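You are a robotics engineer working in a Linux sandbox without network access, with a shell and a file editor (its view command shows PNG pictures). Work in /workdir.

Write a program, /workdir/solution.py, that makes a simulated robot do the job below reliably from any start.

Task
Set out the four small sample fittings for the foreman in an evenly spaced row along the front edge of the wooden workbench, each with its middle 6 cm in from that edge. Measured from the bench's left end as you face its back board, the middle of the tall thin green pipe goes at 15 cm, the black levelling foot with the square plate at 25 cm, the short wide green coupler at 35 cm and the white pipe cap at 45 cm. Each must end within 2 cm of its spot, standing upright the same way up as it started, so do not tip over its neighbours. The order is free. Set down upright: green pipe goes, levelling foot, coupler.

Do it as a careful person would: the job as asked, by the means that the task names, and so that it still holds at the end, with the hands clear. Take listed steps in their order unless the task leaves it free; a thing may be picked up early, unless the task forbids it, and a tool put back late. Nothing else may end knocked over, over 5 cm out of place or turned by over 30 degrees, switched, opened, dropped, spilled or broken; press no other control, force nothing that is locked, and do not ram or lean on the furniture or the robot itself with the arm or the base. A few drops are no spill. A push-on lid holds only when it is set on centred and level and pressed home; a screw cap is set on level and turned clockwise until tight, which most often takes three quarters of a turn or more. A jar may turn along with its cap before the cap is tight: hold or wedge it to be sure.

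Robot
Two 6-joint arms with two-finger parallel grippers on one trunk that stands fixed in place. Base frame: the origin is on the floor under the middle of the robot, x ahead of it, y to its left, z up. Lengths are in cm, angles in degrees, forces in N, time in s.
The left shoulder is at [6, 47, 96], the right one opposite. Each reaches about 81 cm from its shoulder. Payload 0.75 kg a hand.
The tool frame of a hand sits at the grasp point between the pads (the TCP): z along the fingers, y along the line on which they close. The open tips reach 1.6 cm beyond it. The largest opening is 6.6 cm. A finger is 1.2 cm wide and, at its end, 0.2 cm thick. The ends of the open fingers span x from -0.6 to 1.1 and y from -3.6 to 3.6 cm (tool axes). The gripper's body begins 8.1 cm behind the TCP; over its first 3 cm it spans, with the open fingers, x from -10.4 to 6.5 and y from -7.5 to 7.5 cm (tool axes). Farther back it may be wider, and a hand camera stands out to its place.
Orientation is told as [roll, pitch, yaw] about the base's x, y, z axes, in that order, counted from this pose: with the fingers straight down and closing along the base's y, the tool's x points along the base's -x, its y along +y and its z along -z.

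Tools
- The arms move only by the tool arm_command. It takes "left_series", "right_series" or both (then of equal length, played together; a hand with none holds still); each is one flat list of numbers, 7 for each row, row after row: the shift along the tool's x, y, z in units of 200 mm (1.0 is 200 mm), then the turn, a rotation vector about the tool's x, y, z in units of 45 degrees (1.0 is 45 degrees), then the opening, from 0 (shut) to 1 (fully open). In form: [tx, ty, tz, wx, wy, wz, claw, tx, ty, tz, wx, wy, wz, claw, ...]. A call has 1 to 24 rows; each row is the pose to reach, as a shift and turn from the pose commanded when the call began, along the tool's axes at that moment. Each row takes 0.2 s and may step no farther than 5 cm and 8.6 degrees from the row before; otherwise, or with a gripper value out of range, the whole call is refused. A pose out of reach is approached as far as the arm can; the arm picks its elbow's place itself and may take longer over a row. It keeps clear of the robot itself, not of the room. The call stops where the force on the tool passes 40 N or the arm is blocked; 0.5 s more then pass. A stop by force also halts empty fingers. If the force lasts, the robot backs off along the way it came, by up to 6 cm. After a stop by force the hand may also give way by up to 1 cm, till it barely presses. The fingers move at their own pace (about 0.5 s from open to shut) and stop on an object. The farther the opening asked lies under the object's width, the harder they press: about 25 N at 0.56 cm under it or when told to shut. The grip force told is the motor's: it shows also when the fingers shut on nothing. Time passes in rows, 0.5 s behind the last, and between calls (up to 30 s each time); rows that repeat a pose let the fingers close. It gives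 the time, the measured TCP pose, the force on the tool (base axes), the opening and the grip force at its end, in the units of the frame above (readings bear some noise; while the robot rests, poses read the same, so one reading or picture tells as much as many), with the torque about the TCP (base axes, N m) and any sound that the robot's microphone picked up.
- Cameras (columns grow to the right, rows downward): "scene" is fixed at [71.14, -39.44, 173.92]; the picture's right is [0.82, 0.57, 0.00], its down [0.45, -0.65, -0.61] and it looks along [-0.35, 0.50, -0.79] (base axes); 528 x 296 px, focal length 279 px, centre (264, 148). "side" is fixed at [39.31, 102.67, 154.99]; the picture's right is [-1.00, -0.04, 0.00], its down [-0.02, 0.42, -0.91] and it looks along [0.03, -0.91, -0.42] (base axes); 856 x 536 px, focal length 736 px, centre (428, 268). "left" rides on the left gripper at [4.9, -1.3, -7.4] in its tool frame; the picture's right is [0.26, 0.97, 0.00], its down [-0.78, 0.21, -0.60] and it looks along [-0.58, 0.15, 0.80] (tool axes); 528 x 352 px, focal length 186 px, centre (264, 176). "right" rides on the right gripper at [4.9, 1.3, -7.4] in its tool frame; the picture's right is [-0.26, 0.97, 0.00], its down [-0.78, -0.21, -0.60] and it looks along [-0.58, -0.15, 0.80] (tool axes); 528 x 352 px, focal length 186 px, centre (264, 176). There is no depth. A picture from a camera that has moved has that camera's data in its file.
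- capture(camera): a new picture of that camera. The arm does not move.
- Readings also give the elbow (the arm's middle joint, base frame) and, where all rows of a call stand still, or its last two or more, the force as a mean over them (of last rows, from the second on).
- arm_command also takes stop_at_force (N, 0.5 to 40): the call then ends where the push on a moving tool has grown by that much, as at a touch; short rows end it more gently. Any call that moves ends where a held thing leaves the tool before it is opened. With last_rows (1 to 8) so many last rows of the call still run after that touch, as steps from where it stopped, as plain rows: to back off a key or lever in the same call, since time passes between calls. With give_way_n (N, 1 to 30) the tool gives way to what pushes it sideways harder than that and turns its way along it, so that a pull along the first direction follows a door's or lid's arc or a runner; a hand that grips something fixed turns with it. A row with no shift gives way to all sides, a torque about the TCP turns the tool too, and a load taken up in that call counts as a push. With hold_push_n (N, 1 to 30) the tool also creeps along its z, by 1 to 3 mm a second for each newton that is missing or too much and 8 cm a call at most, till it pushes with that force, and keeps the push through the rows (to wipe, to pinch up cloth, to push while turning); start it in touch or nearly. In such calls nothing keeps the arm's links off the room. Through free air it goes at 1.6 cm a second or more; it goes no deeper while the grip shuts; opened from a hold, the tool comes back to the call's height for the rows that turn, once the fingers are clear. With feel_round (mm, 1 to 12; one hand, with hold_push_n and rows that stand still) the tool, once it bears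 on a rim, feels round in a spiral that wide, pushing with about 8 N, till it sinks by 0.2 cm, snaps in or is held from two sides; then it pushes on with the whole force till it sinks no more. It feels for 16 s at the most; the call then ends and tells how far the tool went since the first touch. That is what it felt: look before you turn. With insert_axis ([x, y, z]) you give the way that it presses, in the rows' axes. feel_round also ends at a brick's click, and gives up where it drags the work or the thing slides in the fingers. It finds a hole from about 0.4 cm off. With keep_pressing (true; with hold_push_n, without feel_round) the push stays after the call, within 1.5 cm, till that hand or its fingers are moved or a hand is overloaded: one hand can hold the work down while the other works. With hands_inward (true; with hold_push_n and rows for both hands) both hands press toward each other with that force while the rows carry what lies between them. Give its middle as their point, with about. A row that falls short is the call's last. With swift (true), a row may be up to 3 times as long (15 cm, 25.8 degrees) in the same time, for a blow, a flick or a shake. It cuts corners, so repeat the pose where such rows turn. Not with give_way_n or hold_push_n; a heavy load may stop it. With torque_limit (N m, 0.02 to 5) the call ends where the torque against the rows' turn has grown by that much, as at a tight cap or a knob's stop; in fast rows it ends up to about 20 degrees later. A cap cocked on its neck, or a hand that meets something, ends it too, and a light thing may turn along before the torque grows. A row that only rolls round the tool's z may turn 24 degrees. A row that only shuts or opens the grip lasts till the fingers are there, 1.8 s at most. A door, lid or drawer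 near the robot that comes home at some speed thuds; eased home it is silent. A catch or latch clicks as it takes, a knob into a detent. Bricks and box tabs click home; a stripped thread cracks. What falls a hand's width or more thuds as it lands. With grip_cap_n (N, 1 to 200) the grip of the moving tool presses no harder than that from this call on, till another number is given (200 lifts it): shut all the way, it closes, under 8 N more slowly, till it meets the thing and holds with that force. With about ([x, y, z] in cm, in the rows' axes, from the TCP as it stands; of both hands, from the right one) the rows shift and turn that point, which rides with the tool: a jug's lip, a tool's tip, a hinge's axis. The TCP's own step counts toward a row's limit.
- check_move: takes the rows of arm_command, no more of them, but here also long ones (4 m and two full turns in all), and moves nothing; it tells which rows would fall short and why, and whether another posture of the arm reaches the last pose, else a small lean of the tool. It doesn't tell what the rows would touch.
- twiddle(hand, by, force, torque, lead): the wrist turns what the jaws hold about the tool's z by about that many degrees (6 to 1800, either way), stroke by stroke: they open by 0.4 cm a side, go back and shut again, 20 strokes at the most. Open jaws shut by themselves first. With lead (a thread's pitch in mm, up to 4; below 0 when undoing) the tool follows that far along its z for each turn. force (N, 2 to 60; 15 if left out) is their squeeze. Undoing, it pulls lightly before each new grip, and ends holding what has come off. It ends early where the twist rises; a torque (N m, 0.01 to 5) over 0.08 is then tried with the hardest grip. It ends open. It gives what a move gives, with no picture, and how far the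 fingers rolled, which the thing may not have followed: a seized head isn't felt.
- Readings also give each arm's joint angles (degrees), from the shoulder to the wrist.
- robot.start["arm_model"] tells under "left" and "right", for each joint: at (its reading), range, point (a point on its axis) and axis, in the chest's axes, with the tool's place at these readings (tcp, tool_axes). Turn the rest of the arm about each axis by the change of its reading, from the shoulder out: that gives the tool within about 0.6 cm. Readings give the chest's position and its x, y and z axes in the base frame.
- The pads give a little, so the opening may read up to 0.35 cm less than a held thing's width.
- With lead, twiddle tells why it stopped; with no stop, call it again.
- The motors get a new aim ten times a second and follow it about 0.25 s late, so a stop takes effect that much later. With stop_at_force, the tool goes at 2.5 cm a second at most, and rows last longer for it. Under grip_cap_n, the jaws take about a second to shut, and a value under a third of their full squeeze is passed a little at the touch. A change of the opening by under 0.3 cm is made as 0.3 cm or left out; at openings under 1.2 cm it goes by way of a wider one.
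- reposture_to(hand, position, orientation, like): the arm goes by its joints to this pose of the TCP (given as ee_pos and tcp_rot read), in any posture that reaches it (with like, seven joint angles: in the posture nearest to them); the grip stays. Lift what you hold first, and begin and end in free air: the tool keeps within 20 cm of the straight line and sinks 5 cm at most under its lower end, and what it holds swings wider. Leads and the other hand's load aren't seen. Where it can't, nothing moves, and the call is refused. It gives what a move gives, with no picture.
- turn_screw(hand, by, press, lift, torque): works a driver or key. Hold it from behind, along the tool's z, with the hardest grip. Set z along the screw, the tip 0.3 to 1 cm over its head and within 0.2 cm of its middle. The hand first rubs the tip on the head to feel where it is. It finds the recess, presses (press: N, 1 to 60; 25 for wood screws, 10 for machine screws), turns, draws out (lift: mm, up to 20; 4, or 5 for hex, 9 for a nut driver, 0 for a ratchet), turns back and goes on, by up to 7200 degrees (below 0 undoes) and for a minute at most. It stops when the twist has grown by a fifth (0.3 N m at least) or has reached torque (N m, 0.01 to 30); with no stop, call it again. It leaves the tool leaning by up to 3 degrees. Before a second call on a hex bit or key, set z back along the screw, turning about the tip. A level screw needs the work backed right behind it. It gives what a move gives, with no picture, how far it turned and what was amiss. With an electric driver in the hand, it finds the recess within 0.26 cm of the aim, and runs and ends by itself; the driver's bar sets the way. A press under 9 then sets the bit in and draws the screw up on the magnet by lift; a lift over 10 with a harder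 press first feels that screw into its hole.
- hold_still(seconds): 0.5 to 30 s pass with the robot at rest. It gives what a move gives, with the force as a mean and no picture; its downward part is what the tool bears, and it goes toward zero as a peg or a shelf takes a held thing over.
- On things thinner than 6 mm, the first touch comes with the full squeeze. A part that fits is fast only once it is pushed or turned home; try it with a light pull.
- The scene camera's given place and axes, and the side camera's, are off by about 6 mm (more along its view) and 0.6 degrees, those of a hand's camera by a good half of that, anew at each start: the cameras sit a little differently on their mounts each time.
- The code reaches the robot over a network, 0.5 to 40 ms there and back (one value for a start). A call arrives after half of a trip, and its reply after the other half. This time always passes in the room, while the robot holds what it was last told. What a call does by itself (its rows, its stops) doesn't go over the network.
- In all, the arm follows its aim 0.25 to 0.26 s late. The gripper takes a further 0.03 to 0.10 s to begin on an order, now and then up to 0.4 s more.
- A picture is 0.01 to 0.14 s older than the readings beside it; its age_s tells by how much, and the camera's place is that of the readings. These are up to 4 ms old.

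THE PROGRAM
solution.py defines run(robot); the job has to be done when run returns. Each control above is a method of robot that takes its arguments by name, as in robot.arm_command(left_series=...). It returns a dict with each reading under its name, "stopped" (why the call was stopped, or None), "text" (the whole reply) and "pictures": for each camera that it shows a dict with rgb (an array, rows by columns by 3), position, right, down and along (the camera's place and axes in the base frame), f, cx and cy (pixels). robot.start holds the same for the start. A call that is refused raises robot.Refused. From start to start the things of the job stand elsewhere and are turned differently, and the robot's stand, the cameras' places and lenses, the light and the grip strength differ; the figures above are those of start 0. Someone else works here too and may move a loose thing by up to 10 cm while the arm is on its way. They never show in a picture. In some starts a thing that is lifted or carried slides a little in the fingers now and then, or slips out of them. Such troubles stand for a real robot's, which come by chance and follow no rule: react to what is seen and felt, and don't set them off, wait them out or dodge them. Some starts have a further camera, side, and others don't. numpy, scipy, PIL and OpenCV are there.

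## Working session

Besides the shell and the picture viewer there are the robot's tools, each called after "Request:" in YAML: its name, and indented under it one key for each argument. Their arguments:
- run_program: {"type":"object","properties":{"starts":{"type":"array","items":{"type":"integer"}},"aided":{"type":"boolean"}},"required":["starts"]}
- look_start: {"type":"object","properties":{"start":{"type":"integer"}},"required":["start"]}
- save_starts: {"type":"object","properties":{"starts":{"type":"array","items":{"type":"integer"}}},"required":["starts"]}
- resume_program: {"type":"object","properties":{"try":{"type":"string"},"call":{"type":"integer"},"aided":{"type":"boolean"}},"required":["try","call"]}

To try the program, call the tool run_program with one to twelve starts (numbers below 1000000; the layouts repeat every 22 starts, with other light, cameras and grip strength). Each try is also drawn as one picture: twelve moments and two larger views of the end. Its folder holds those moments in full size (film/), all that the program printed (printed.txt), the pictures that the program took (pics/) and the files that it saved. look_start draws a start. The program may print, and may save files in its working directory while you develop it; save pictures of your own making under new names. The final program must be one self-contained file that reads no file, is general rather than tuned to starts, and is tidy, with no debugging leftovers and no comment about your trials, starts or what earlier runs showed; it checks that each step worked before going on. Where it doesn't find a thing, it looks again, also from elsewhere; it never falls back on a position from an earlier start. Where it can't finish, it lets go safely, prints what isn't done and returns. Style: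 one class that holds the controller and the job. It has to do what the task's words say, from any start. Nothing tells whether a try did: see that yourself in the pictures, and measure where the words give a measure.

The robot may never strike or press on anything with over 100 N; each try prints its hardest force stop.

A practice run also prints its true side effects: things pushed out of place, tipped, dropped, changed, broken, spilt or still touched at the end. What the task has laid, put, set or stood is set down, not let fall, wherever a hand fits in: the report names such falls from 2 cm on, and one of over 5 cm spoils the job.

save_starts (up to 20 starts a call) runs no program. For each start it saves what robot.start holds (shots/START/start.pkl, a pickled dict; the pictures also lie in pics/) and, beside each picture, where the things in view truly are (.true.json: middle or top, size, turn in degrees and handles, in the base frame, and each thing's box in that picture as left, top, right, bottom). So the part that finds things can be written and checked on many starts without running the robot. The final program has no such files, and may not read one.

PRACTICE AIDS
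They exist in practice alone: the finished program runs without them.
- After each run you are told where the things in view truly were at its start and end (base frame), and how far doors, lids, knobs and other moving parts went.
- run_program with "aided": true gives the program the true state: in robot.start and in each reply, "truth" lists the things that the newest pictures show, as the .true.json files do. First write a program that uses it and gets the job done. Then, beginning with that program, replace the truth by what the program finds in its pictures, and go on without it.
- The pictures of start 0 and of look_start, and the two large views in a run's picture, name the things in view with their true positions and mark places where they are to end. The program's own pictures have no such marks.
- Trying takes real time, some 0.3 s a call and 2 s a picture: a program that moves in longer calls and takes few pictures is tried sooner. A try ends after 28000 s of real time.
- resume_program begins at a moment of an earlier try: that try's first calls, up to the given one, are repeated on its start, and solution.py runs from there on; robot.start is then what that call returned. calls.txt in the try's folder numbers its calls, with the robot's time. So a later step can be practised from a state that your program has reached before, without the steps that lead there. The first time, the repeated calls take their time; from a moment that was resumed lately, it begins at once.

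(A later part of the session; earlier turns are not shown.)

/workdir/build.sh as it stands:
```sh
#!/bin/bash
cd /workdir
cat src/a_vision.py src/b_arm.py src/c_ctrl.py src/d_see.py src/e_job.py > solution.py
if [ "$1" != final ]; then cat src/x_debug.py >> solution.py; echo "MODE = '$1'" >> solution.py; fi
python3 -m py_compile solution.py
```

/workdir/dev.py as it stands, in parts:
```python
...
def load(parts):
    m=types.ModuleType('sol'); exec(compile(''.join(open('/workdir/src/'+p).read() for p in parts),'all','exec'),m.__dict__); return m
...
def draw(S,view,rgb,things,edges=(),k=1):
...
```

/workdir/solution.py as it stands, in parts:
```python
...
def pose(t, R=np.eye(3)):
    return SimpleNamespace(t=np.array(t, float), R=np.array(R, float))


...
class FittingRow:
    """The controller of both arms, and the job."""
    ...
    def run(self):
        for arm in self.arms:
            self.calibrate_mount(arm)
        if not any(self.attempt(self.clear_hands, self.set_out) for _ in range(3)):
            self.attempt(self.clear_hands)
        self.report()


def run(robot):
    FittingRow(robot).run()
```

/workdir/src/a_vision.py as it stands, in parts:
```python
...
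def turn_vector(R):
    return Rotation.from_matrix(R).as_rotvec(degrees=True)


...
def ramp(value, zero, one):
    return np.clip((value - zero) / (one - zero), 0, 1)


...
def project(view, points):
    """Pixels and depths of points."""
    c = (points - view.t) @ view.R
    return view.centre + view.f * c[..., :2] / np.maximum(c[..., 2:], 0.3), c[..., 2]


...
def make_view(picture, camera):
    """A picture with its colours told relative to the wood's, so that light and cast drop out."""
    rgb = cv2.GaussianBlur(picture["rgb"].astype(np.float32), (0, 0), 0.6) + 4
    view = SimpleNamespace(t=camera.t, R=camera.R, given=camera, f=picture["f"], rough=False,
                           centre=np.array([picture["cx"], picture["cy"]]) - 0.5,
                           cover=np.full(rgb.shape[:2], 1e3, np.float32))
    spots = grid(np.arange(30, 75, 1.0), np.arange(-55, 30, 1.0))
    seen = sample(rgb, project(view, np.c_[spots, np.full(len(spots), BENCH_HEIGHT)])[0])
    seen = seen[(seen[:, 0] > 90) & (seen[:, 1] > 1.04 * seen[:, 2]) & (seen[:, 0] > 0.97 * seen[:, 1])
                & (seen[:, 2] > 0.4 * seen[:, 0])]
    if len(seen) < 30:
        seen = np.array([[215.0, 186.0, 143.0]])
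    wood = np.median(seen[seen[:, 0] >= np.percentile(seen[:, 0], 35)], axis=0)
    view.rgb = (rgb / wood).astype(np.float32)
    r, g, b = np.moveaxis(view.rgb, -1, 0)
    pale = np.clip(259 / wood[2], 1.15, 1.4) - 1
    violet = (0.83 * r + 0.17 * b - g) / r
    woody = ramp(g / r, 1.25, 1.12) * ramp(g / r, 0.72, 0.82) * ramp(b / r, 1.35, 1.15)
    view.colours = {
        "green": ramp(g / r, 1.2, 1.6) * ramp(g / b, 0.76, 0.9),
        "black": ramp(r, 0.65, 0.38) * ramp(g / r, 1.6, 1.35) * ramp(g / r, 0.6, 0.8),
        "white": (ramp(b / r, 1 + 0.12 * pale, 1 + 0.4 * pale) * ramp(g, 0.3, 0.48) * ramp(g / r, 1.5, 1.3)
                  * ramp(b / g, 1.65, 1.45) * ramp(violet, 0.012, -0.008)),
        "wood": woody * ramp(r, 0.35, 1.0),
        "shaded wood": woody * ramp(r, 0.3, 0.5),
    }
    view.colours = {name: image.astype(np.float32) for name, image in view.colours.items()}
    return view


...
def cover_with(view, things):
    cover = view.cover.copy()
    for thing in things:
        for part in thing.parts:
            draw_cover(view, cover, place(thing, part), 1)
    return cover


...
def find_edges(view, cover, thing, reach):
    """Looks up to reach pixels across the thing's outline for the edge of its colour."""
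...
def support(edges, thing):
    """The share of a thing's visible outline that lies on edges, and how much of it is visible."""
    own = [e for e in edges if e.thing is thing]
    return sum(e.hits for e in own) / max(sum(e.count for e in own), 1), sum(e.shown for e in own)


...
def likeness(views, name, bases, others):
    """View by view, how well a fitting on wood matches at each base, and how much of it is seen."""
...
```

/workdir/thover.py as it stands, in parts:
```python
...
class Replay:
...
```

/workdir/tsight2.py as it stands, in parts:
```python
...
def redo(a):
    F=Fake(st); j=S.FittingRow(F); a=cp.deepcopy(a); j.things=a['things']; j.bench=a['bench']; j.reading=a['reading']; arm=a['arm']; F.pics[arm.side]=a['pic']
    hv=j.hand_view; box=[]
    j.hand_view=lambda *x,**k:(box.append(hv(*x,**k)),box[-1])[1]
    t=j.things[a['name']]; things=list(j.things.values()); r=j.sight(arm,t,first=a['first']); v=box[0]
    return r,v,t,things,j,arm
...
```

View /workdir/pics/cap_768905.png

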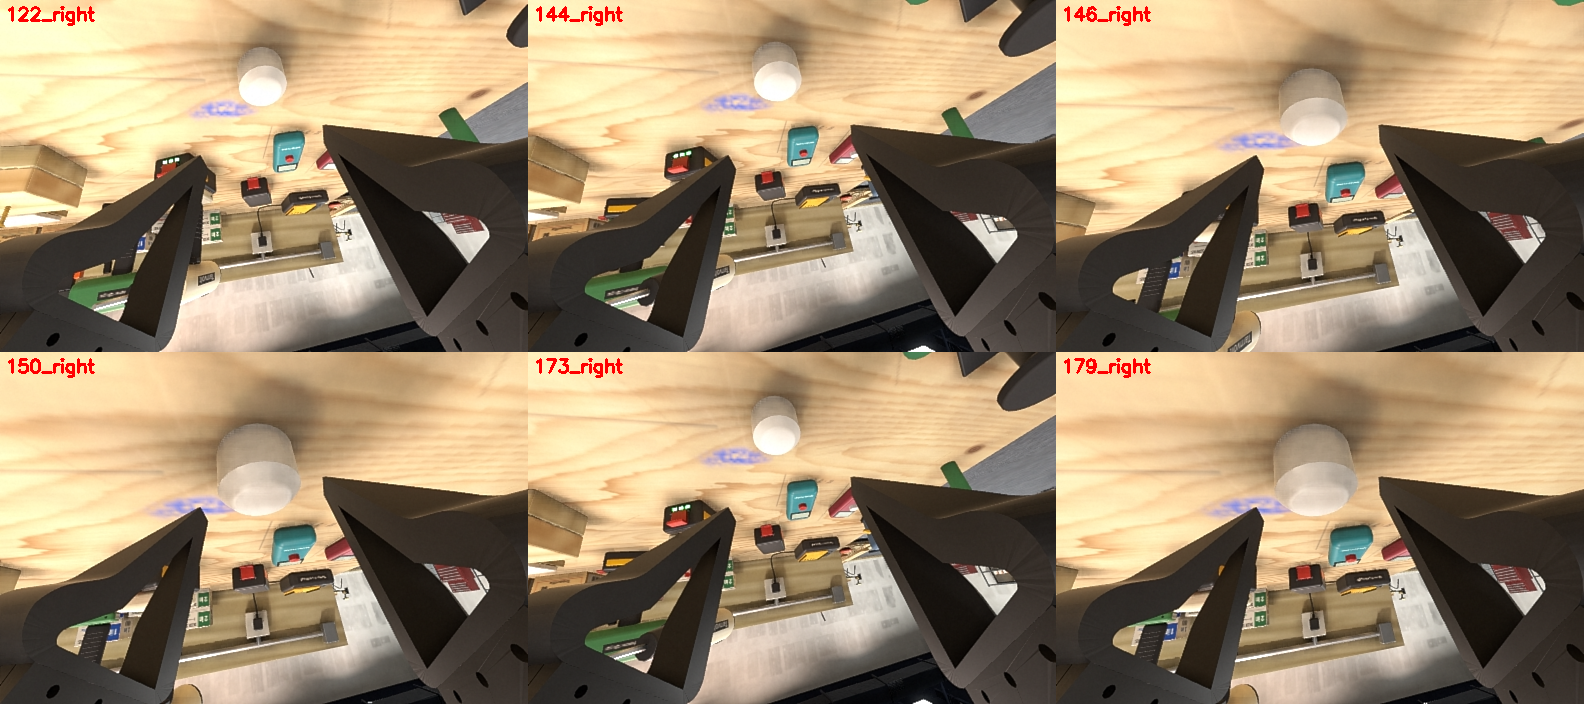

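```bash
cd /workdir && ./build.sh && cat tsight2.py && cat tsight.py && sed -n 1,25p thover.py
```

```text
from dev import *
import copy as cp
S=load(['a_vision.py','b_arm.py','c_ctrl.py','d_see.py','e_job.py'])
A=pickle.load(open('v/sights.pkl','rb')); st=pickle.load(open('shots/0/start.pkl','rb'))
def redo(a):
    F=Fake(st); j=S.FittingRow(F); a=cp.deepcopy(a); j.things=a['things']; j.bench=a['bench']; j.reading=a['reading']; arm=a['arm']; F.pics[arm.side]=a['pic']
    hv=j.hand_view; box=[]
    j.hand_view=lambda *x,**k:(box.append(hv(*x,**k)),box[-1])[1]
    t=j.things[a['name']]; things=list(j.things.values()); r=j.sight(arm,t,first=a['first']); v=box[0]
    return r,v,t,things,j,arm
if __name__=='__main__':
    sel=[a for a in A if a['name']=='pipe cap' and a['sup'][1]>.2]; sel.sort(key=lambda a:a['sup'][1]); ims=[]; seen=set()
    for a in sel:
        if (a['run'],a['first']) in seen: continue
        seen.add((a['run'],a['first'])); r,v,t,things,j,arm=redo(a); print(a['run'],a['n'],a['first'],a['sup'],r)
        ims.append(np.hstack([draw(S,v,a['pic']['rgb'],things+[j.bench]),cv2.cvtColor((v.colours['white']*255).astype('u1'),8)]))
        if len(ims)==3: break
    cv2.imwrite('v/m3.png',np.vstack(ims))
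from dev import *
import os,copy as cp,glob
from thover import Replay
from multiprocessing import Pool
def one(d):
    d=os.path.abspath(d); src=open(d+'/solution.py').read(); st,L,M=pickle.load(open(d+'/log.pkl','rb'))
    os.makedirs('/tmp/rp%d'%os.getpid(),exist_ok=True); cwd=os.getcwd(); os.chdir('/tmp/rp%d'%os.getpid())
    S=types.ModuleType('s'); exec(src,S.__dict__); R=Replay(st,L); out=[]; sg=S.FittingRow.sight
    def sight(self,arm,thing,first=False):
        rec=dict(run=d[-14:],n=R.n+1,first=first,name=thing.name,things=cp.deepcopy(self.things),thing=cp.deepcopy(thing),bench=cp.deepcopy(self.bench),arm=cp.deepcopy(arm),reading={k:v for k,v in self.reading.items() if k not in('pictures','truth')},pic=L[R.n][2]['pictures'][arm.side])
        r=sg(self,arm,thing,first=first); rec.update(ok=r,sup=S._last[-1],after=thing.t.copy(),shift=arm.shift.copy(),twist=arm.twist.copy()); out.append(rec); return r
    S.FittingRow.sight=sight; S.FittingRow.report=lambda s:None; S.pickle=types.SimpleNamespace(dump=lambda *a:None); S.run(R); os.chdir(cwd); return out
if __name__=='__main__':
    A=sum(Pool(2).map(one,sorted(sum([glob.glob(f'runs/{a}*') for a in sys.argv[1:]],[]))),[]); pickle.dump(A,open('v/sights.pkl','wb'))
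    for n in TN:
        s=np.array([a['sup'][1] for a in A if a['name']==n and a['ok']]); print(n,len(s),np.percentile(s,[0,5,25,50]))
from dev import *
import glob,copy as cp
from multiprocessing import Pool
class Replay:
    Refused=KeyError
    def __init__(s,st,L): s.start=st; s.L=L; s.n=0
    def __getattr__(s,name):
        def call(**k):
            nm,_,o=s.L[s.n]; s.n+=1; assert nm==name; return o
        return call
SIGS=[(0.3,0.3,0.3,1.2,1.2,1.2),(0.5,0.5,0.3,1.5,1.5,1.5)]
def one(d):
    S=types.ModuleType('s'); src=open('v/solution_011.py').read(); exec(src[:src.index('# ======== development')],S.__dict__)
    st,L,M=pickle.load(open(d+'/log.pkl','rb')); R=Replay(st,L); j=S.FittingRow(R); rows=[]; cur={}
    sd=j.set_down; rf=j.refresh
    def set_down(arm,base,Rr):
        thing=arm.load.thing; R.n-=1; v0=j.hand_view(arm); cur.clear(); cur.update(thing=thing,base=base,pred=[])
        for sig in SIGS:
            v=cp.copy(v0); others=[t for t in j.things.values() if t is not thing]
            v.cover=S.cover_with(v,[thing]); 
            e=S.fit([v],others+[j.bench],[(v,sig)],(16,9,5,3,3))
            tool=S.compose(v,S.inverse(arm.mount)); cur['pred'].append(np.r_[(S.compose(tool,arm.load.hold).t-thing.t),sum(x.hits for x in e[:-1]),e[-1].hits])
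        sd(arm,base,Rr)
    def refresh():
        rf(); t=j.things[cur['thing'].name]; rows.append((d[-4:],t.name[-4:],(t.t-cur['base'])[:2],cur['pred']))
```

Request:
run_program:
  starts: [768905]
  aided: true

```text
start 768905: the program ran to its end; ended at 371 s after 252 calls; force stops 0; side effects: none; picture: runs/017_start768905/film.png
truly, at the start (base frame, cm): pipe stub middle [59.0, 7.5, 94.5], turned -27.0 degrees; levelling foot middle [45.7, -8.2, 93.7], turned 150.0 degrees; pipe coupler middle [50.5, -37.0, 92.1], turned 131.0 degrees; pipe cap middle [52.0, -28.4, 91.8], turned 64.0 degrees; moisture meter power button middle [67.2, -21.3, 93.5], slid to -0.0 (shut 0.0, open 0.4)
truly, at the end (base frame, cm): pipe stub middle [41.2, -0.3, 94.5], turned -44.0 degrees; levelling foot middle [41.1, -9.7, 93.7], turned 153.0 degrees; pipe coupler middle [41.2, -19.5, 92.1], turned 146.0 degrees; pipe cap middle [41.2, -29.5, 91.8], turned 68.0 degrees
truly, parts that move: moisture meter power button slides from 0 (shut) to 4 (open) mm: -0 at the start, -0 to -0 on the way, -0 at the end; drill driver chuck turns from 0 (shut) to 360 (open) degrees: -0 at the start, -0 to -0 on the way, -0 at the end; laser distance meter measure button slides from 0 (shut) to 4 (open) mm: -0 at the start, -0 to -0 on the way, -0 at the end; laser distance meter clear button slides from 0 (shut) to 4 (open) mm: -0 at the start, -0 to -0 on the way, -0 at the end; drill driver trigger slides from 0 (shut) to 8 (open) mm: -0 at the start, -0 to -0 on the way, -0 at the end; drill driver direction switch slides from 0 (shut) to 12 (open) mm: 0 at the start, 0 to 0 on the way, 0 at the end; drill driver battery latch turns from 0 (shut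) to 50 (open) degrees: 0 at the start, 0 to 0 on the way, 0 at the end; spare battery latch turns from 0 (shut) to 50 (open) degrees: -0 at the start, -0 to -0 on the way, -0 at the end
Done: the green pipe is 0.4 cm from its spot.
Done: the levelling foot is 0.2 cm from its spot.
Done: the green coupler is 0.4 cm from its spot.
Done: the pipe cap is 0.3 cm from its spot.
```

```bash
cd /workdir && ./build.sh final && grep -E "sight|survey|check_load" runs/017_start768905/dbg.txt | grep -E "cap" | cut -c1-230; ls runs; cp v/sights.pkl v/sights_old.pkl; time python3 tsight.py 011 014 015 017 2>&1 | tail -8
```

```text
17 40s survey bench [35.35 14.77] True  foot [ 10.77 -23.36] e[ 0.49 -0.36]  cap [ 17.08 -43.72] e[ 0.56 -0.5 ] pipe [24.15 -7.51] e[ 0.53 -0.17] pler [ 15.65 -52.35] e[ 0.66 -0.54]
81 127s survey bench [35.21 14.84] True  foot [  6.18 -24.99] e[ 0.4  -0.42]  cap [ 17.1  -43.83] e[ 0.49 -0.51] pipe [24.17 -7.54] e[ 0.41 -0.1 ] pler [ 15.65 -52.49] e[ 0.59 -0.58]
125 179s sight True (' cap', 0.53, 1.0) shift [0.17 0.29 0.59] twist [ 2.7 -4.6 -0.3] at [ 52.24 -28.81] true [52.0, -28.4, 91.8]
127 182s sight True (' cap', 0.47, 1.0) shift [0.09 0.34 0.71] twist [ 2.5 -4.8 -0.4] at [ 52.47 -28.86] true [52.0, -28.4, 91.8]
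131 183s sight False (' cap', 0.36, 1.0) shift [0.09 0.34 0.71] twist [ 2.5 -4.8 -0.4] at [ 52.47 -28.83] true [52.0, -28.4, 91.8]
147 221s survey bench [35.01 14.84] True  foot [  6.18 -25.  ] e[ 0.22 -0.43]  cap [ 17.12 -43.78] e[ 0.36 -0.46] pipe [24.17 -7.52] e[ 0.22 -0.05] pler [  6.25 -34.81] e[ 0.24 -0.44]
151 227s sight True (' cap', 0.85, 1.0) shift [-0.02  0.13  0.66] twist [ 3.  -4.3 -0.6] at [ 52.22 -28.81] true [52.0, -28.4, 91.8]
153 230s sight True (' cap', 0.81, 1.0) shift [-0.07  0.22  0.77] twist [ 2.9 -4.5 -0.8] at [ 52.39 -28.96] true [52.0, -28.4, 91.8]
157 231s sight True (' cap', 0.76, 1.0) shift [-0.08  0.24  0.74] twist [ 2.9 -4.5 -0.8] at [ 52.35 -28.92] true [52.0, -28.4, 91.8]
163 239s check_load True (' cap', 0.01, 0.88) w 5.03 hold [ 1.52 -0.    2.03] [-0.51  0.   -0.86] base [ 52.31 -28.88  91.95] true [[51.9, -28.3, 93.8], 0]
167 242s check_load True (' cap', 0.16, 0.99) w 5.03 hold [ 1.44 -0.01  2.11] [-0.49 -0.   -0.87] base [ 41.13 -30.18  92.17] true [[40.8, -29.6, 94.0], 1]
181 256s sight False (' cap', 0.29, 1.0) shift [-0.17  0.35  0.78] twist [ 2.4 -4.3 -1.5] at [ 41.4  -30.02] true [41.2, -29.5, 91.8]
197 292s survey bench [34.85 14.86] True  foot [  6.18 -25.01] e[ 0.07 -0.42]  cap [  6.26 -44.98] e[ 0.16 -0.59] pipe [24.21 -7.53] e[ 0.1  -0.03] pler [  6.25 -34.87] e[ 0.09 -0.47]
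250 370s survey bench [34.95 14.66] True  foot [  6.18 -24.94] e[ 0.12 -0.55]  cap [  6.24 -44.81] e[ 0.15 -0.62] pipe [  6.25 -15.3 ] e[ 0.05 -0.31] pler [  6.26 -34.75] e[ 0.13 -0.56]
003_start19
004_start0
006_start1
006_start13
006_start59
007_start0
007_start1
008_start10
008_start11
008_start2
008_start3
008_start4
008_start5
008_start6
008_start7
008_start8
008_start9
009_start12
009_start14
009_start15
009_start16
009_start17
009_start18
009_start19
009_start20
009_start21
009_start35
011_start1100
011_start1101
011_start1102
011_start1103
011_start1104
011_start1105
011_start1106
011_start1107
011_start1108
011_start1109
011_start1110
011_start1111
012_start0
012_start12
012_start14
012_start19
012_start4
012_start9
013_start1
013_start10
013_start2
013_start3
013_start5
013_start8
014_start2200
014_start2210
014_start2212
014_start2213
014_start2214
014_start2215
014_start2216
014_start2217
014_start2218
014_start2219
014_start2220
014_start2221
015_start1
015_start12
015_start15
015_start17
015_start3
015_start8
016_start226365
016_start285372
016_start300243
016_start574358
016_start59122
016_start620489
016_start678724
016_start768905
016_start826040
016_start865381
016_start888693
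016_start935682
017_start768905
86 STOP stopped in row 7 (right hand): the held thing left the tool; the commanded pose is now the
green pipe 142 [0.86 0.93 0.95 0.96]
levelling foot 148 [0.78 0.87 0.96 0.99]
green coupler 139 [0.67 0.84 0.95 1.  ]
pipe cap 141 [0.47 0.65 0.75 0.8 ]
real	3m7.481s
user	5m49.385s
sys	0m7.493s
```

```bash
cd /workdir && sed -n 1,400p runs/017_start768905/dbg.txt | grep -v " move " | sed -n 14,34p | cut -c1-200; cat > tcap.py <<'E'
from dev import *
import tsight2 as T
S=T.S
sel=[a for a in T.A if a['name']=='pipe cap' and a['sup'][2 if len(a['sup'])>2 else 1]>.2]
sel.sort(key=lambda a:a['sup'][1]); ims=[]
for a in sel[:8]:
    r,v,t,things,j,arm=T.redo(a); rgb=a['pic']['rgb']
    wood=(cv2.GaussianBlur(rgb.astype('f4'),(0,0),.6)+4)[100,100]/v.rgb[100,100]
    print(a['run'],a['n'],a['first'],a['sup'],r,'wood',wood,wood[2]/wood[0])
    c=S.project(v,t.t+[0,0,1.8])[0].astype(int); x0=np.clip(c[0]-80,0,368); y0=np.clip(c[1]-80,0,192); cr=lambda im:cv2.resize(im[y0:y0+160,x0:x0+160],None,fx=1.2,fy=1.2)
    br=np.log(v.rgb[...,2]/v.rgb[...,0])
    ims.append(np.vstack([cr(draw(S,v,rgb,[t])),cr(cv2.cvtColor((v.colours['white']*255).astype('u1'),8)),cr(cv2.applyColorMap(((br+.3)/.6*255).clip(0,255).astype('u1'),cv2.COLORMAP_JET))]))
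cv2.imwrite('v/m3.png',np.hstack(ims))
E
python3 tcap.py
```

```text
39 63s check_load True ('foot', 0.82, 0.77) w 5.19 hold [3.48 0.   5.68] [-0.5  -0.01 -0.87] base [ 41.36 -10.26  92.26] true [[40.9, -9.8, 96.0], 0]
40 63s locate_hand shift [-0.29  0.96  0.51] twist [ 2.5 -4.2 -0.9]
43 65s locate_hand shift [-0.23  0.95  0.47] twist [ 2.5 -4.3 -0.7]
54 77s sight True ('foot', 0.99, 1.0) shift [-0.26  0.95  0.58] twist [ 2.7 -4.2 -0.7] at [ 41.58 -10.09] true [41.1, -9.7, 93.7]
59 85s all_in_place True ['levelling foot', 'pipe cap', 'green pipe', 'green coupler'] bench [35.35 14.77] True  foot [  6.19 -24.89] e[ 0.51 -0.41]  cap [ 17.03 -43.59] e[ 0.51 -0.38] pipe [24.17 -7.
59 85s next_plan green coupler right tilt 30 cost 0.3 stops [array([ 51.13, -37.51,  94.9 ]), array([ 45.5 , -34.52,  94.9 ]), array([ 41.46, -20.21,  94.9 ])]
62 90s all_in_place True ['levelling foot', 'pipe cap', 'green pipe', 'green coupler'] bench [35.35 14.77] True  foot [  6.19 -24.9 ] e[ 0.52 -0.41]  cap [ 17.03 -43.6 ] e[ 0.52 -0.38] pipe [24.16 -7.
63 90s sight True ('pler', 0.67, 1.0) shift [ 0.09 -0.26  0.55] twist [ 7.3  0.1 -3.5] at [ 49.86 -38.52] true [50.5, -37.0, 92.1]
65 92s sight False ('pler', 0.25, 1.0) shift [ 0.09 -0.26  0.55] twist [ 7.3  0.1 -3.5] at [ 49.33 -38.81] true [50.5, -37.0, 92.1]
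65 92s approach False
69 98s search bench [35.35 14.77] True  foot [  6.22 -25.09] e[ 0.55 -0.6 ]  cap [ 17.09 -43.67] e[ 0.57 -0.45] pipe [24.22 -7.68] e[ 0.6  -0.34]
81 127s search bench [35.35 14.77] True  foot [  5.89 -24.94] e[ 0.22 -0.45]  cap [ 16.8  -43.78] e[ 0.28 -0.56] pipe [23.89 -7.55] e[ 0.27 -0.21] pler [ 15.43 -53.36] e[ 0.44 -1.55]
81 127s survey bench [35.21 14.84] True  foot [  6.18 -24.99] e[ 0.4  -0.42]  cap [ 17.1  -43.83] e[ 0.49 -0.51] pipe [24.17 -7.54] e[ 0.41 -0.1 ] pler [ 15.65 -52.49] e[ 0.59 -0.58]
81 127s next_plan green coupler right tilt 30 cost 0.7 stops [array([ 51.09, -37.58,  94.9 ]), array([ 45.42, -34.61,  94.9 ]), array([ 41.36, -20.13,  94.9 ])]
84 133s all_in_place True ['levelling foot', 'pipe cap', 'green pipe', 'green coupler'] bench [35.21 14.84] True  foot [  6.18 -24.99] e[ 0.4  -0.42]  cap [ 17.08 -43.77] e[ 0.48 -0.45] pipe [24.17 -7
85 133s sight True ('pler', 1.0, 1.0) shift [ 0.1  -0.53  0.68] twist [ 4.6 -3.3 -0.5] at [ 51.06 -37.51] true [50.5, -37.0, 92.1]
87 136s sight True ('pler', 0.79, 1.0) shift [ 0.08 -0.37  0.62] twist [ 3.9 -3.4 -0.4] at [ 50.96 -37.53] true [50.5, -37.0, 92.1]
90 138s all_in_place True ['levelling foot', 'pipe cap', 'green pipe', 'green coupler'] bench [35.21 14.84] True  foot [  6.19 -24.99] e[ 0.4  -0.42]  cap [ 17.05 -43.75] e[ 0.45 -0.43] pipe [24.18 -7
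91 138s sight True ('pler', 0.86, 1.0) shift [-0.02 -0.31  0.55] twist [ 3.7 -3.3 -0.7] at [ 50.9  -37.51] true [50.5, -37.0, 92.1]
94 142s approach True
95 144s grip True w 3.16 f 19.5 hold (array([1.47, 0.  , 2.27]), array([-0.5 , -0.  , -0.87]))
ns/015_start15 38 False (' cap', 0.0, 1.0) False wood [202.91 179.46 143.06] 0.70505637
ns/015_start17 308 False (' cap', 0.0, 1.0) False wood [208.13 176.58 127.62] 0.61319363
uns/015_start3 53 False (' cap', 0.0, 1.0) False wood [243.31 214.91 168.49] 0.69248486
uns/015_start1 132 False (' cap', 0.04, 1.0) False wood [196.1  170.44 135.27] 0.68980277
17_start768905 181 False (' cap', 0.29, 1.0) False wood [258.04 235.14 182.16] 0.7059215
17_start768905 131 False (' cap', 0.36, 1.0) False wood [258.18 228.24 175.9 ] 0.6813041
17_start768905 127 False (' cap', 0.47, 1.0) True wood [258.09 226.6  173.79] 0.6733671
17_start768905 125 True (' cap', 0.53, 1.0) True wood [258.05 226.72 173.52] 0.6724368
```

View /workdir/v/m3.png

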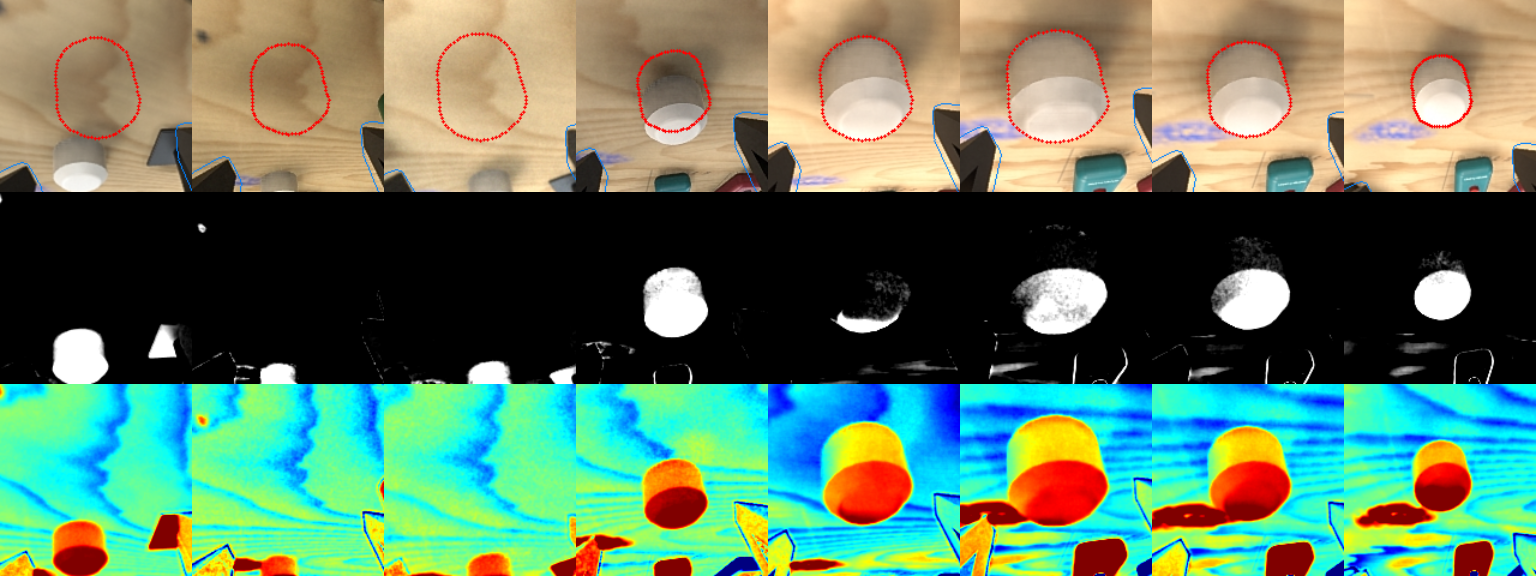

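```bash
cd /workdir && cat > tcpl.py <<'E'
from dev import *
import tsight2 as T
S=T.S
a=[a for a in T.A if '768905' in a['run'] and a['n']==63][0]
print(a['arm'].shift,S.turn_vector(a['arm'].twist))
sw=S.swivel; ims=[]
def swivel(view,things,covers):
    ims.append(draw(S,view,a['pic']['rgb'],things)); R0=view.R.copy(); sw(view,things,covers); print('swivel',S.turn_vector(R0.T@view.R)); ims.append(draw(S,view,a['pic']['rgb'],things))
S.swivel=swivel
r,v,t,things,j,arm=T.redo(a); ims.append(draw(S,v,a['pic']['rgb'],things+[j.bench])); print(r,arm.shift,S.turn_vector(arm.twist),t.t)
ims+= [cv2.cvtColor((v.colours[c]*255).astype('u1'),8) for c in('green','white','wood')]
cv2.imwrite('v/m3.png',np.vstack([np.hstack(ims[:3]),np.hstack(ims[3:])]))
# how far first sights move the tool/thing
for a in T.A:
    if a['first'] and a['ok'] and '015' not in a['run']:
        d=np.linalg.norm((a['after']-a['thing'].t)[:2]); tw=np.linalg.norm(S.turn_vector(a['twist']@a['arm'].twist.T))
        if d>.6 or tw>4: print(a['run'],a['n'],a['name'],round(d,2),round(tw,1),a['sup'])
E
python3 tcpl.py; cat tstain.py tv5.py tsearch2.py | cut -c1-220
```

```text
[-0.26  0.95  0.58] [ 2.71 -4.25 -0.71]
swivel [ 0.8 -5.6 -0. ]
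True [ 0.09 -0.26  0.55] [ 7.32  0.12 -3.54] [ 49.86 -38.52  90.  ]
/011_start1105 22 levelling foot 0.0 4.1 ('foot', 0.99, 0.95)
/014_start2216 62 green pipe 0.14 4.1 ('pipe', 0.97, 1.0)
17_start768905 22 levelling foot 0.05 4.0 ('foot', 0.99, 1.0)
17_start768905 63 green coupler 1.6 6.9 ('pler', 0.67, 1.0)
17_start768905 151 pipe cap 0.16 4.4 (' cap', 0.85, 1.0)
from dev import *
import glob, tsight2 as T
from survey import truth
S=T.S; out={'hand':([],[]),'scene':([],[]),'side':([],[])}
def add(key,v,things,bench):
    cap=[t for t in things if t.name=='pipe cap']
    if not cap: return
    cap=cap[0]; m=np.zeros(v.cover.shape,'u1'); cv2.fillConvexPoly(m,cv2.convexHull(S.project(v,S.place(cap,cap.parts[0]))[0].round().astype('i4')),1)
    k=5 if key=='hand' else 3; free=S.cover_with(v,[t for t in things if t is not cap])>500
    inner=(cv2.erode(m,np.ones((k,k)))>0)&free
    g=S.place(bench,np.c_[S.grid(np.arange(4,25,.1),np.arange(-55,-20,.1)),np.zeros(210*350)]); uv,z=S.project(v,g); uv=uv[z>2].round().astype(int); h,w=m.shape
    uv=uv[(uv>=0).all(1)&(uv[:,0]<w)&(uv[:,1]<h)]; b=np.zeros_like(m); b[uv[:,1],uv[:,0]]=1
    al=cv2.dilate((S.cover_with(v,things)<500).astype('u1'),np.ones((2*k+3,)*2))==0
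    r,gg,bb=np.moveaxis(v.rgb,-1,0); f=(gg/r-1)-0.17*(bb/r-1); st=(b>0)&al&(v.colours['white']>.5)
    if inner.sum()>20: out[key][0].append(np.percentile(f[inner],[10,50]))
    if st.sum()>15: out[key][1].append(np.percentile(f[st],[50,80]))
for a in T.A[::2]:
    if a['ok'] and a['name']=='pipe cap':
        r,v,t,things,j,arm=T.redo(a); add('hand',v,things,j.bench)
for d in sorted(glob.glob('runs/011*')+glob.glob('runs/00[89]*')):
    s=int(d.split('start')[1]); st,L,M=pickle.load(open(d+'/log.pkl','rb')); F=Fake(st); j=S.FittingRow(F)
    n=next(i for i,x in enumerate(L) if x[0]=='capture'); j.reading=L[n-1][2]
    for x in L[n:n+2]: F.pics.update(x[2]['pictures'])
    V=j.fixed_views(); j.search(V); j.adjust(V,[])
    for k,v in zip(j.cameras,V): add(k,v,list(j.things.values()),S.pose([*CORNER[s%22],90]))
np.set_printoptions(precision=3)
for k,(c,s) in out.items(): print(k,len(c),'cap p10',np.percentile(np.array(c)[:,0],[0,10,50]),'p50',np.percentile(np.array(c)[:,1],[0,10,50]),len(s),'stain p50',np.percentile(np.array(s)[:,0],[10,50,90]),'p80',np.percen
from dev import *
from survey import truth
from scipy.optimize import least_squares
S=load(['a_vision.py','b_arm.py','c_ctrl.py','d_see.py'])
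def parts(p): return [S.box((-p[0],p[0]),(-p[0],p[0]),(0,p[1])),S.lathe((p[2],p[1]),(p[2],p[4]),sides=12),S.lathe((p[3],p[4]),(p[3],p[5]))]
D=[]
for s in (1,13,59):
    log,fixed,parked,T,C,st=pickle.load(open(f'runs/006_start{s}/log.pkl','rb')); C=np.array(C)
    R=Fake(st); j=S.FittingRow(R)
    for a in j.arms: j.calibrate_mount(a)
    th=[S.body(n,[*T[k][:2],90],S.turn(truth(s)[k].get('yaw',0)*S.UP)) for n,k in TN.items()]
    b=S.SimpleNamespace(**vars(S.pose([*C,90])),colour='wood',name='bench')
    for e in log:
        if 'shut' in e['tag'] or not('foot' in e['tag'] or e['tag'][0] in '0-47'): continue
        a=j.arms[e['side']=='right']; j.reading=e['reading']; R.pics[a.side]=e['pic']; v=j.hand_view(a)
        S.fit([v],th+[b],[(v,S.HAND_CAMERA)],(16,9,5,3,3)); D.append((v,th,b))
p=np.array([3,.3,.7,2.7,6.5,7.5])
for it in range(8):
    A=[];y=[]
    for v,th,b in D:
        th[1].parts=parts(p)
        x=S.fit([v],th+[b],[(v,S.HAND_CAMERA)],(5,3))[1]
        if len(x.points)<20: continue
        uv,z=S.project(v,S.place(x.thing,x.points)); m=np.sum((x.pixels-uv)*x.normals,1)
        P=x.points; rad=np.hypot(P[:,0],P[:,1]); J=np.zeros((len(P),6))
        plate=(P[:,2]<=p[1]+1e-6)&(rad>2); disc=(P[:,2]>=p[4]-1e-6)&(rad>2); stem=~plate&~disc
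        def d(dP): return np.sum((S.project(v,S.place(x.thing,P+1e-3*dP))[0]-uv)*x.normals,1)/1e-3
        r=d(P*[1,1,0]/rad[:,None]); up=d(P*0+[0,0,1]); k=((P[:,2]-p[4])/(p[5]-p[4]))
        J[:,0]=plate*r*rad/p[0]; J[:,1]=plate*up*P[:,2]/p[1]; J[:,2]=stem*r; J[:,3]=disc*r; J[:,4]=disc*up*(1-k); J[:,5]=disc*up*k
        w=1/np.sqrt(1+(m/.7)**2); A.append(J*w[:,None]); y.append(m*w)
    A=np.vstack(A); y=np.concatenate(y); p=p+np.linalg.lstsq(A,y,rcond=None)[0]; print(np.round(p,3).tolist(),y.std(),len(y))
import tsearch as TS, tsight3 as T3
from multiprocessing import Pool
O='ramp(g / r, 0.85, 0.95) * ramp(b / g, 1.65, 1.45)'
st=lambda a,b:(O,f'ramp((g - 0.83 * r - 0.17 * b) / r, {a}, {b}) * ramp(b / g, 1.65, 1.45)')
half=[(T3.W,'ramp(b / r, 1 + 0.15 * pale, 1 + 0.45 * pale)')]
V={'st':[st(-.012,.008)],'st half':half+[st(-.012,.008)],'st sat':TS.sat+[st(-.012,.008)],'st half ch':half+[st(-.012,.008),TS.ch]}
TS.V.update(V); T3.V.update(V)
def both(n): return TS.test(n)+'\n'+T3.test(n).split('\n')[-1]
if __name__=='__main__': print('\n'.join(Pool(2).map(both,V,1)))
```

View /workdir/v/m3.png

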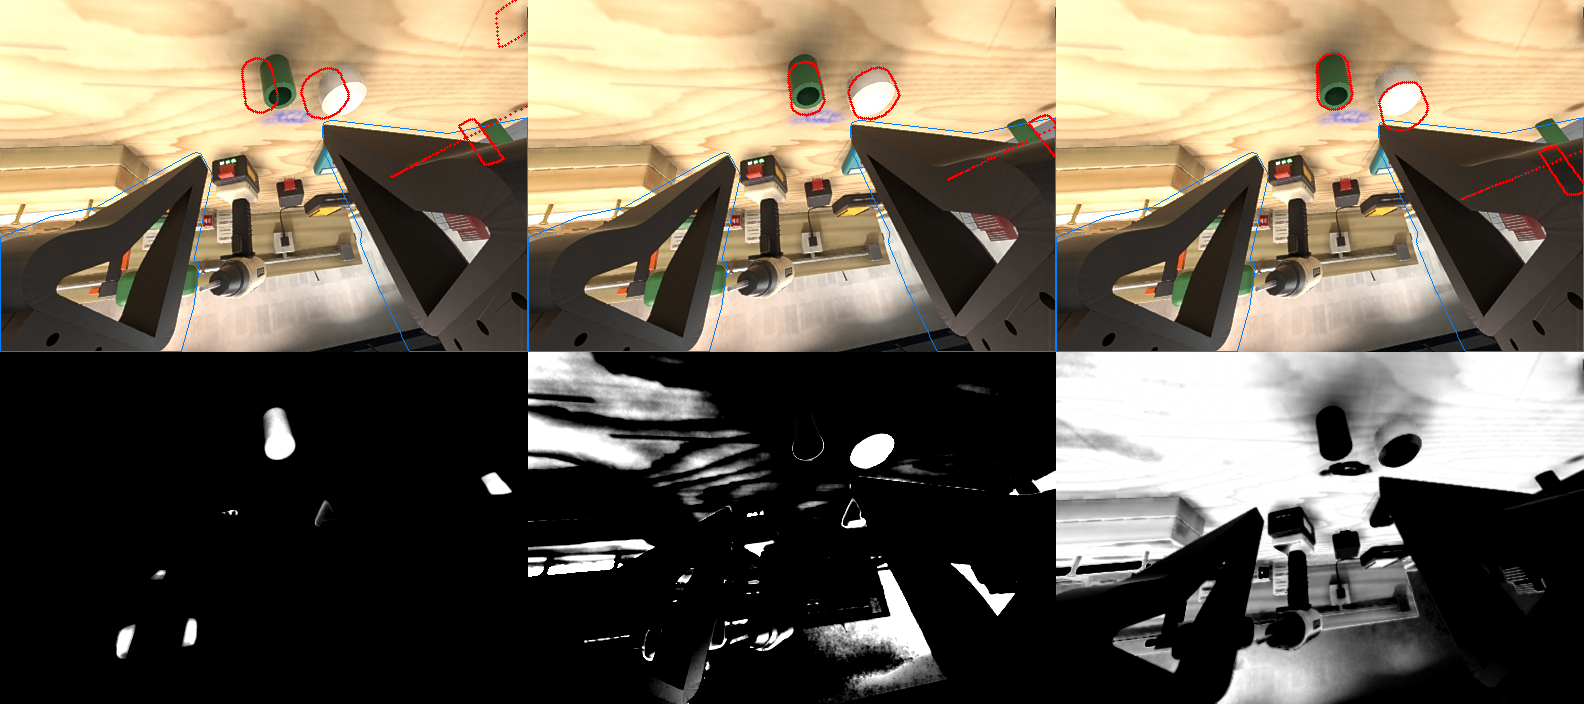

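```bash
cd /workdir && cat tsearch.py | cut -c1-260; cat survey.py | head -20 | cut -c1-200; nproc; cat > tclip.py <<'E'
# collect (picture, camera pose, cap pose, others) from the logged runs
from dev import *
import glob,os,copy as cp
from thover import Replay
from multiprocessing import Pool
class Done(Exception): pass
def one(d):
    src=open(d+'/solution.py').read(); S=types.ModuleType('s'); exec(src[:src.index('# ======== development')],S.__dict__)
    st,L,M=pickle.load(open(d+'/log.pkl','rb')); R=Replay(st,L); j=S.FittingRow(R); out=[]
    mv=S.make_view
    def make_view(p,c):
        v=mv(p,c); v.pic=p; return v
    S.make_view=make_view; adj=j.adjust
    def adjust(fixed,hands,bench=()):
        e=adj(fixed,hands,bench)
        if len(bench):
            for k,v in zip(list(j.cameras)+['hand']*20,fixed+hands):
                out.append(dict(run=d[5:],kind=k,pic=v.pic,cam=S.pose(v.t,v.R),cover=v.cover.astype('f2'),things=cp.deepcopy(j.things),bench=cp.deepcopy(j.bench)))
            raise Done
        return e
    j.adjust=adjust
    try: j.run()
    except Done: pass
    except AssertionError: print('replay differs',d)
    return out
if __name__=='__main__':
    D=[d for d in sorted(glob.glob('runs/01[147]*'))]
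    A=sum(Pool(2).map(one,D),[]); pickle.dump(A,open('v/surveys.pkl','wb')); print(len(A))
E
time python3 tclip.py
```

```text
from dev import *
import glob, tsight3 as T3
from survey import truth
from multiprocessing import Pool
W,G=T3.W,T3.G
sat=[(W,'ramp(b / r, 1 + 0.12 * pale, 1 + 0.4 * pale)'),(G,'ramp(g, 0.3, 0.48)')]
K='in view.colours.items()}\n'; ch=(K,K+'    view.rgb = np.dstack([view.rgb, 0.15 * view.colours["white"]])\n')
V={'base':[],'sat':sat,'sat ch':sat+[ch]}
def test(name):
    src=T3.base
    for a,b in V[name]: assert src.count(a)==1,a; src=src.replace(a,b)
    S=types.ModuleType('s'); exec(src,S.__dict__); out=name
    for cams in (['scene'],['scene','side']):
        bad=[];miss=[];E=[]
        for d in sorted(glob.glob('runs/01[123]*')+glob.glob('runs/00[89]*')):
            s=int(d.split('start')[1]); Tt={**truth(s%22+22),**truth(s%22)}; st,L,M=pickle.load(open(d+'/log.pkl','rb')); F=Fake(st); j=S.FittingRow(F)
            n=next(i for i,x in enumerate(L) if x[0]=='capture'); j.reading=L[n-1][2]
            for x in L[n:n+2]:
                if x[0]=='capture': F.pics.update(x[2]['pictures'])
            if 'side' in cams and L[n+1][0]!='capture': continue
            j.cameras={c:j.cameras[c] for c in cams}; j.search(j.fixed_views())
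            e={n:t.t[:2]-Tt[TN[n]]['centre'][:2] for n,t in j.things.items()}; med=np.median(list(e.values()),axis=0)
            for n in TN:
                if n not in e: miss.append((s,n[-4:]))
                elif np.linalg.norm(e[n]-med)>2: bad.append((s,n[-4:],(e[n]-med).round(1).tolist()))
                elif n=='pipe cap': E.append(np.linalg.norm(e[n]-med))
        out+=f'\n  {cams} cap err {np.percentile(E,[50,90])} bad {bad} missing {miss}'
    return out
if __name__=='__main__':
    T3.V.update(V); print(T3.test('sat ch')); print('\n'.join(Pool(2).map(test,V,1)))
import pickle, json, glob, numpy as np
NAMES=['pipe stub','levelling foot','pipe coupler','pipe cap']
def truth(s):
    T={}
    for f in glob.glob(f'shots/{s}/pics/*.true.json'):
        for t in json.load(open(f))['things']:
            if 'size' in t or t['name'] not in T: T[t['name']]=t
    return T
if __name__=='__main__':
  for s in range(40):
    d=pickle.load(open(f'shots/{s}/start.pkl','rb'))
    T=truth(s)
    print(s, 'S' if 'side' in d['pictures'] else '-', 'L',np.round(d['left_ee_pos']),'R',np.round(d['right_ee_pos']), 'sc',np.round(d['pictures']['scene']['position']), round(d['pictures']['scene']['f
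2
156
real	0m42.232s
user	1m18.680s
sys	0m2.485s
```

```bash
cd /workdir && cat > tclip2.py <<'E'
from dev import *
import copy as cp, tsight2 as T
from multiprocessing import Pool
base=''.join(open('src/'+p).read() for p in['a_vision.py','b_arm.py','c_ctrl.py','d_see.py','e_job.py'])
SV=pickle.load(open('v/surveys.pkl','rb'))
a0=base.index('    if len(seen) < 30:'); a1=base.index('    woody = ')
HEAD=base[a0:a1]
WHITE=base[base.index('        "white": ('):base.index('        "wood": woody')]
def head(extra): return '''    def typical(seen):
        if len(seen) < 30: seen = np.array([[215.0, 186.0, 143.0]])
        return np.median(seen[seen[:, 0] >= np.percentile(seen[:, 0], 35)], axis=0)
    wood = typical(seen)
    view.rgb = (rgb / wood).astype(np.float32)
    r, g, b = np.moveaxis(view.rgb, -1, 0)
    pale = np.clip(259 / wood[2], 1.15, 1.4) - 1
    R, G, B = np.moveaxis(rgb / typical(seen[seen[:, 0] < 252]), -1, 0)
    clipped = ramp(rgb, 250, 257)
'''+extra
V={'base':[],
 'B':[(HEAD,head('    violet = (0.83 * R + 0.17 * B - G) / R\n'))],
}
def C(lo,hi,glare,v0=0.012,v1=-0.008):
    return [(HEAD,head(f'    R = R + clipped[..., 0] * (G - R).clip(0)\n    violet = (0.83 * R + 0.17 * B - G) / R * (1 - clipped[..., 0]) - 0.01 * clipped[..., 0]\n    glare = clipped[..., 1] * ramp(rgb[..., 2], {glare[0]}, {glare[1]})\n')),
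      (WHITE,f'        "white": (ramp(B / R, {lo}, {hi}) * ramp(g, 0.3, 0.48) * ramp(G / R, 1.5, 1.3) * ramp(B / G, 1.65, 1.45) * ramp(violet, {v0}, {v1}) * (1 - glare)),\n')]
V['C']=C(1.05,1.16,(245,225))
V['C2']=C(1.05,1.16,(245,225),0.022,0.002)
V['C3']=C(1.04,1.13,(245,225))
def mod(name):
    src=base
    for a,b in V[name]: assert src.count(a)==1,a; src=src.replace(a,b)
    S=types.ModuleType('s'); exec(src,S.__dict__); return S
def test(name):
    S=mod(name); out=name; R={}
    for a in SV:
        if 'pipe cap' not in a['things']: continue
        v=S.make_view(a['pic'],a['cam']); v.cover=a['cover'].astype('f4'); t=a['things']['pipe cap']; o=[x for x in a['things'].values() if x is not t]
        e=S.find_edges(v,S.cover_with(v,o),t,3); sh,seen=S.support([e],t)
        if seen>.7:
            sc,share=next(S.likeness([v],'pipe cap',t.t[None],o)); R.setdefault(a['kind'],[]).append((sh,sc[0]/max(share[0],.01),a['run']))
    for k,x in R.items():
        y=np.array([z[:2] for z in x]); out+=f'\n  {k} {len(y)} sup {np.percentile(y[:,0],[0,10,25,50])} score {np.percentile(y[:,1],[0,10,25,50])} worst {min(x)[2]} {min(x,key=lambda z:z[1])[2]}'
    T.S=S; sup=S.support; last=[]; S.support=lambda e,t:(last.append(sup(e,t)),last[-1])[1]; X=[]; F=[]
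    for a in T.A:
        if a['name']!='pipe cap' and not '768905' in a['run']: continue
        r,v,t,_,j,arm=T.redo(a)
        if a['sup'][1]<.1: F.append(round(last[-1][0],2))
        elif a['name']=='pipe cap': X.append((last[-1][0],r,np.linalg.norm((t.t-arm.shift)-(a['after']-a['shift'])) if a['ok'] else 0))
        elif a['n']==63: out+=f'\n  coupler {last[-1]} {t.t}'
    X=np.array(X); return out+f'\n  sights sup {np.percentile(X[:,0],[0,2,10,25,50])} fails {(X[:,1]==0).sum()} change {np.percentile(X[:,2],[50,95,100])} false {F}'
if __name__=='__main__': print('\n'.join(Pool(2).map(test,sys.argv[1:] or V,1)))
E
time python3 tclip2.py
```

```text
base
  scene 23 sup [0.87 0.91 0.92 0.95] score [0.75 0.85 0.88 0.96] worst 014_start2220 014_start2200
  side 24 sup [0.56 0.86 0.9  0.95] score [0.57 0.91 0.95 1.  ] worst 017_start768905 017_start768905
  hand 63 sup [0.   0.52 0.88 0.93] score [0.   0.51 0.85 0.97] worst 014_start2215 014_start2215
  coupler (0.6666666666666666, 1.0) [ 49.86 -38.52  90.  ]
  sights sup [0.29 0.52 0.74 0.78 0.81] fails 2 change [0.   0.03 0.07] false [0.04, 0.0, 0.0, 0.0]
B
  scene 23 sup [0.87 0.91 0.92 0.95] score [0.75 0.85 0.88 0.96] worst 014_start2220 014_start2200
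  side 24 sup [0.8  0.86 0.9  0.95] score [0.77 0.91 0.96 1.  ] worst 014_start2210 017_start768905
  hand 63 sup [0.37 0.8  0.89 0.93] score [0.17 0.69 0.9  0.97] worst 017_start768905 017_start768905
  coupler (0.8082191780821918, 1.0) [ 51.05 -37.41  90.  ]
  sights sup [0.61 0.69 0.75 0.78 0.81] fails 0 change [0.   0.03 0.14] false [0.04, 0.0, 0.0, 0.0]
C
  scene 23 sup [0.87 0.91 0.92 0.95] score [0.75 0.84 0.88 0.95] worst 014_start2220 014_start2200
  side 24 sup [0.8  0.87 0.9  0.95] score [0.89 0.91 0.95 0.98] worst 014_start2210 011_start1106
  hand 63 sup [0.5  0.86 0.9  0.93] score [0.42 0.76 0.91 0.97] worst 011_start1106 011_start1106
  coupler (0.8356164383561644, 1.0) [ 51.06 -37.39  90.  ]
  sights sup [0.6  0.7  0.75 0.78 0.81] fails 0 change [0.   0.03 0.12] false [0.04, 0.0, 0.0, 0.0]
C2
  scene 23 sup [0.87 0.91 0.92 0.95] score [0.75 0.84 0.87 0.95] worst 014_start2220 014_start2200
  side 24 sup [0.8  0.87 0.91 0.96] score [0.89 0.9  0.95 1.  ] worst 014_start2210 011_start1102
  hand 63 sup [0.5  0.84 0.9  0.93] score [0.42 0.78 0.89 0.97] worst 011_start1106 011_start1106
  coupler (0.821917808219178, 1.0) [ 51.06 -37.39  90.  ]
  sights sup [0.6  0.72 0.75 0.79 0.81] fails 0 change [0.01 0.03 0.12] false [0.04, 0.0, 0.0, 0.0]
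C3
  scene 23 sup [0.87 0.89 0.92 0.95] score [0.78 0.88 0.91 0.96] worst 014_start2220 014_start2200
  side 24 sup [0.8  0.9  0.92 0.96] score [0.9  0.94 0.96 0.99] worst 014_start2210 017_start768905
  hand 63 sup [0.51 0.85 0.91 0.93] score [0.41 0.8  0.93 0.98] worst 014_start2210 011_start1111
  coupler (0.8356164383561644, 1.0) [ 51.06 -37.39  90.  ]
  sights sup [0.62 0.72 0.76 0.8  0.82] fails 0 change [0.01 0.04 0.12] false [0.36, 0.0, 0.0, 0.0]
real	0m31.961s
user	0m51.599s
sys	0m1.487s
```

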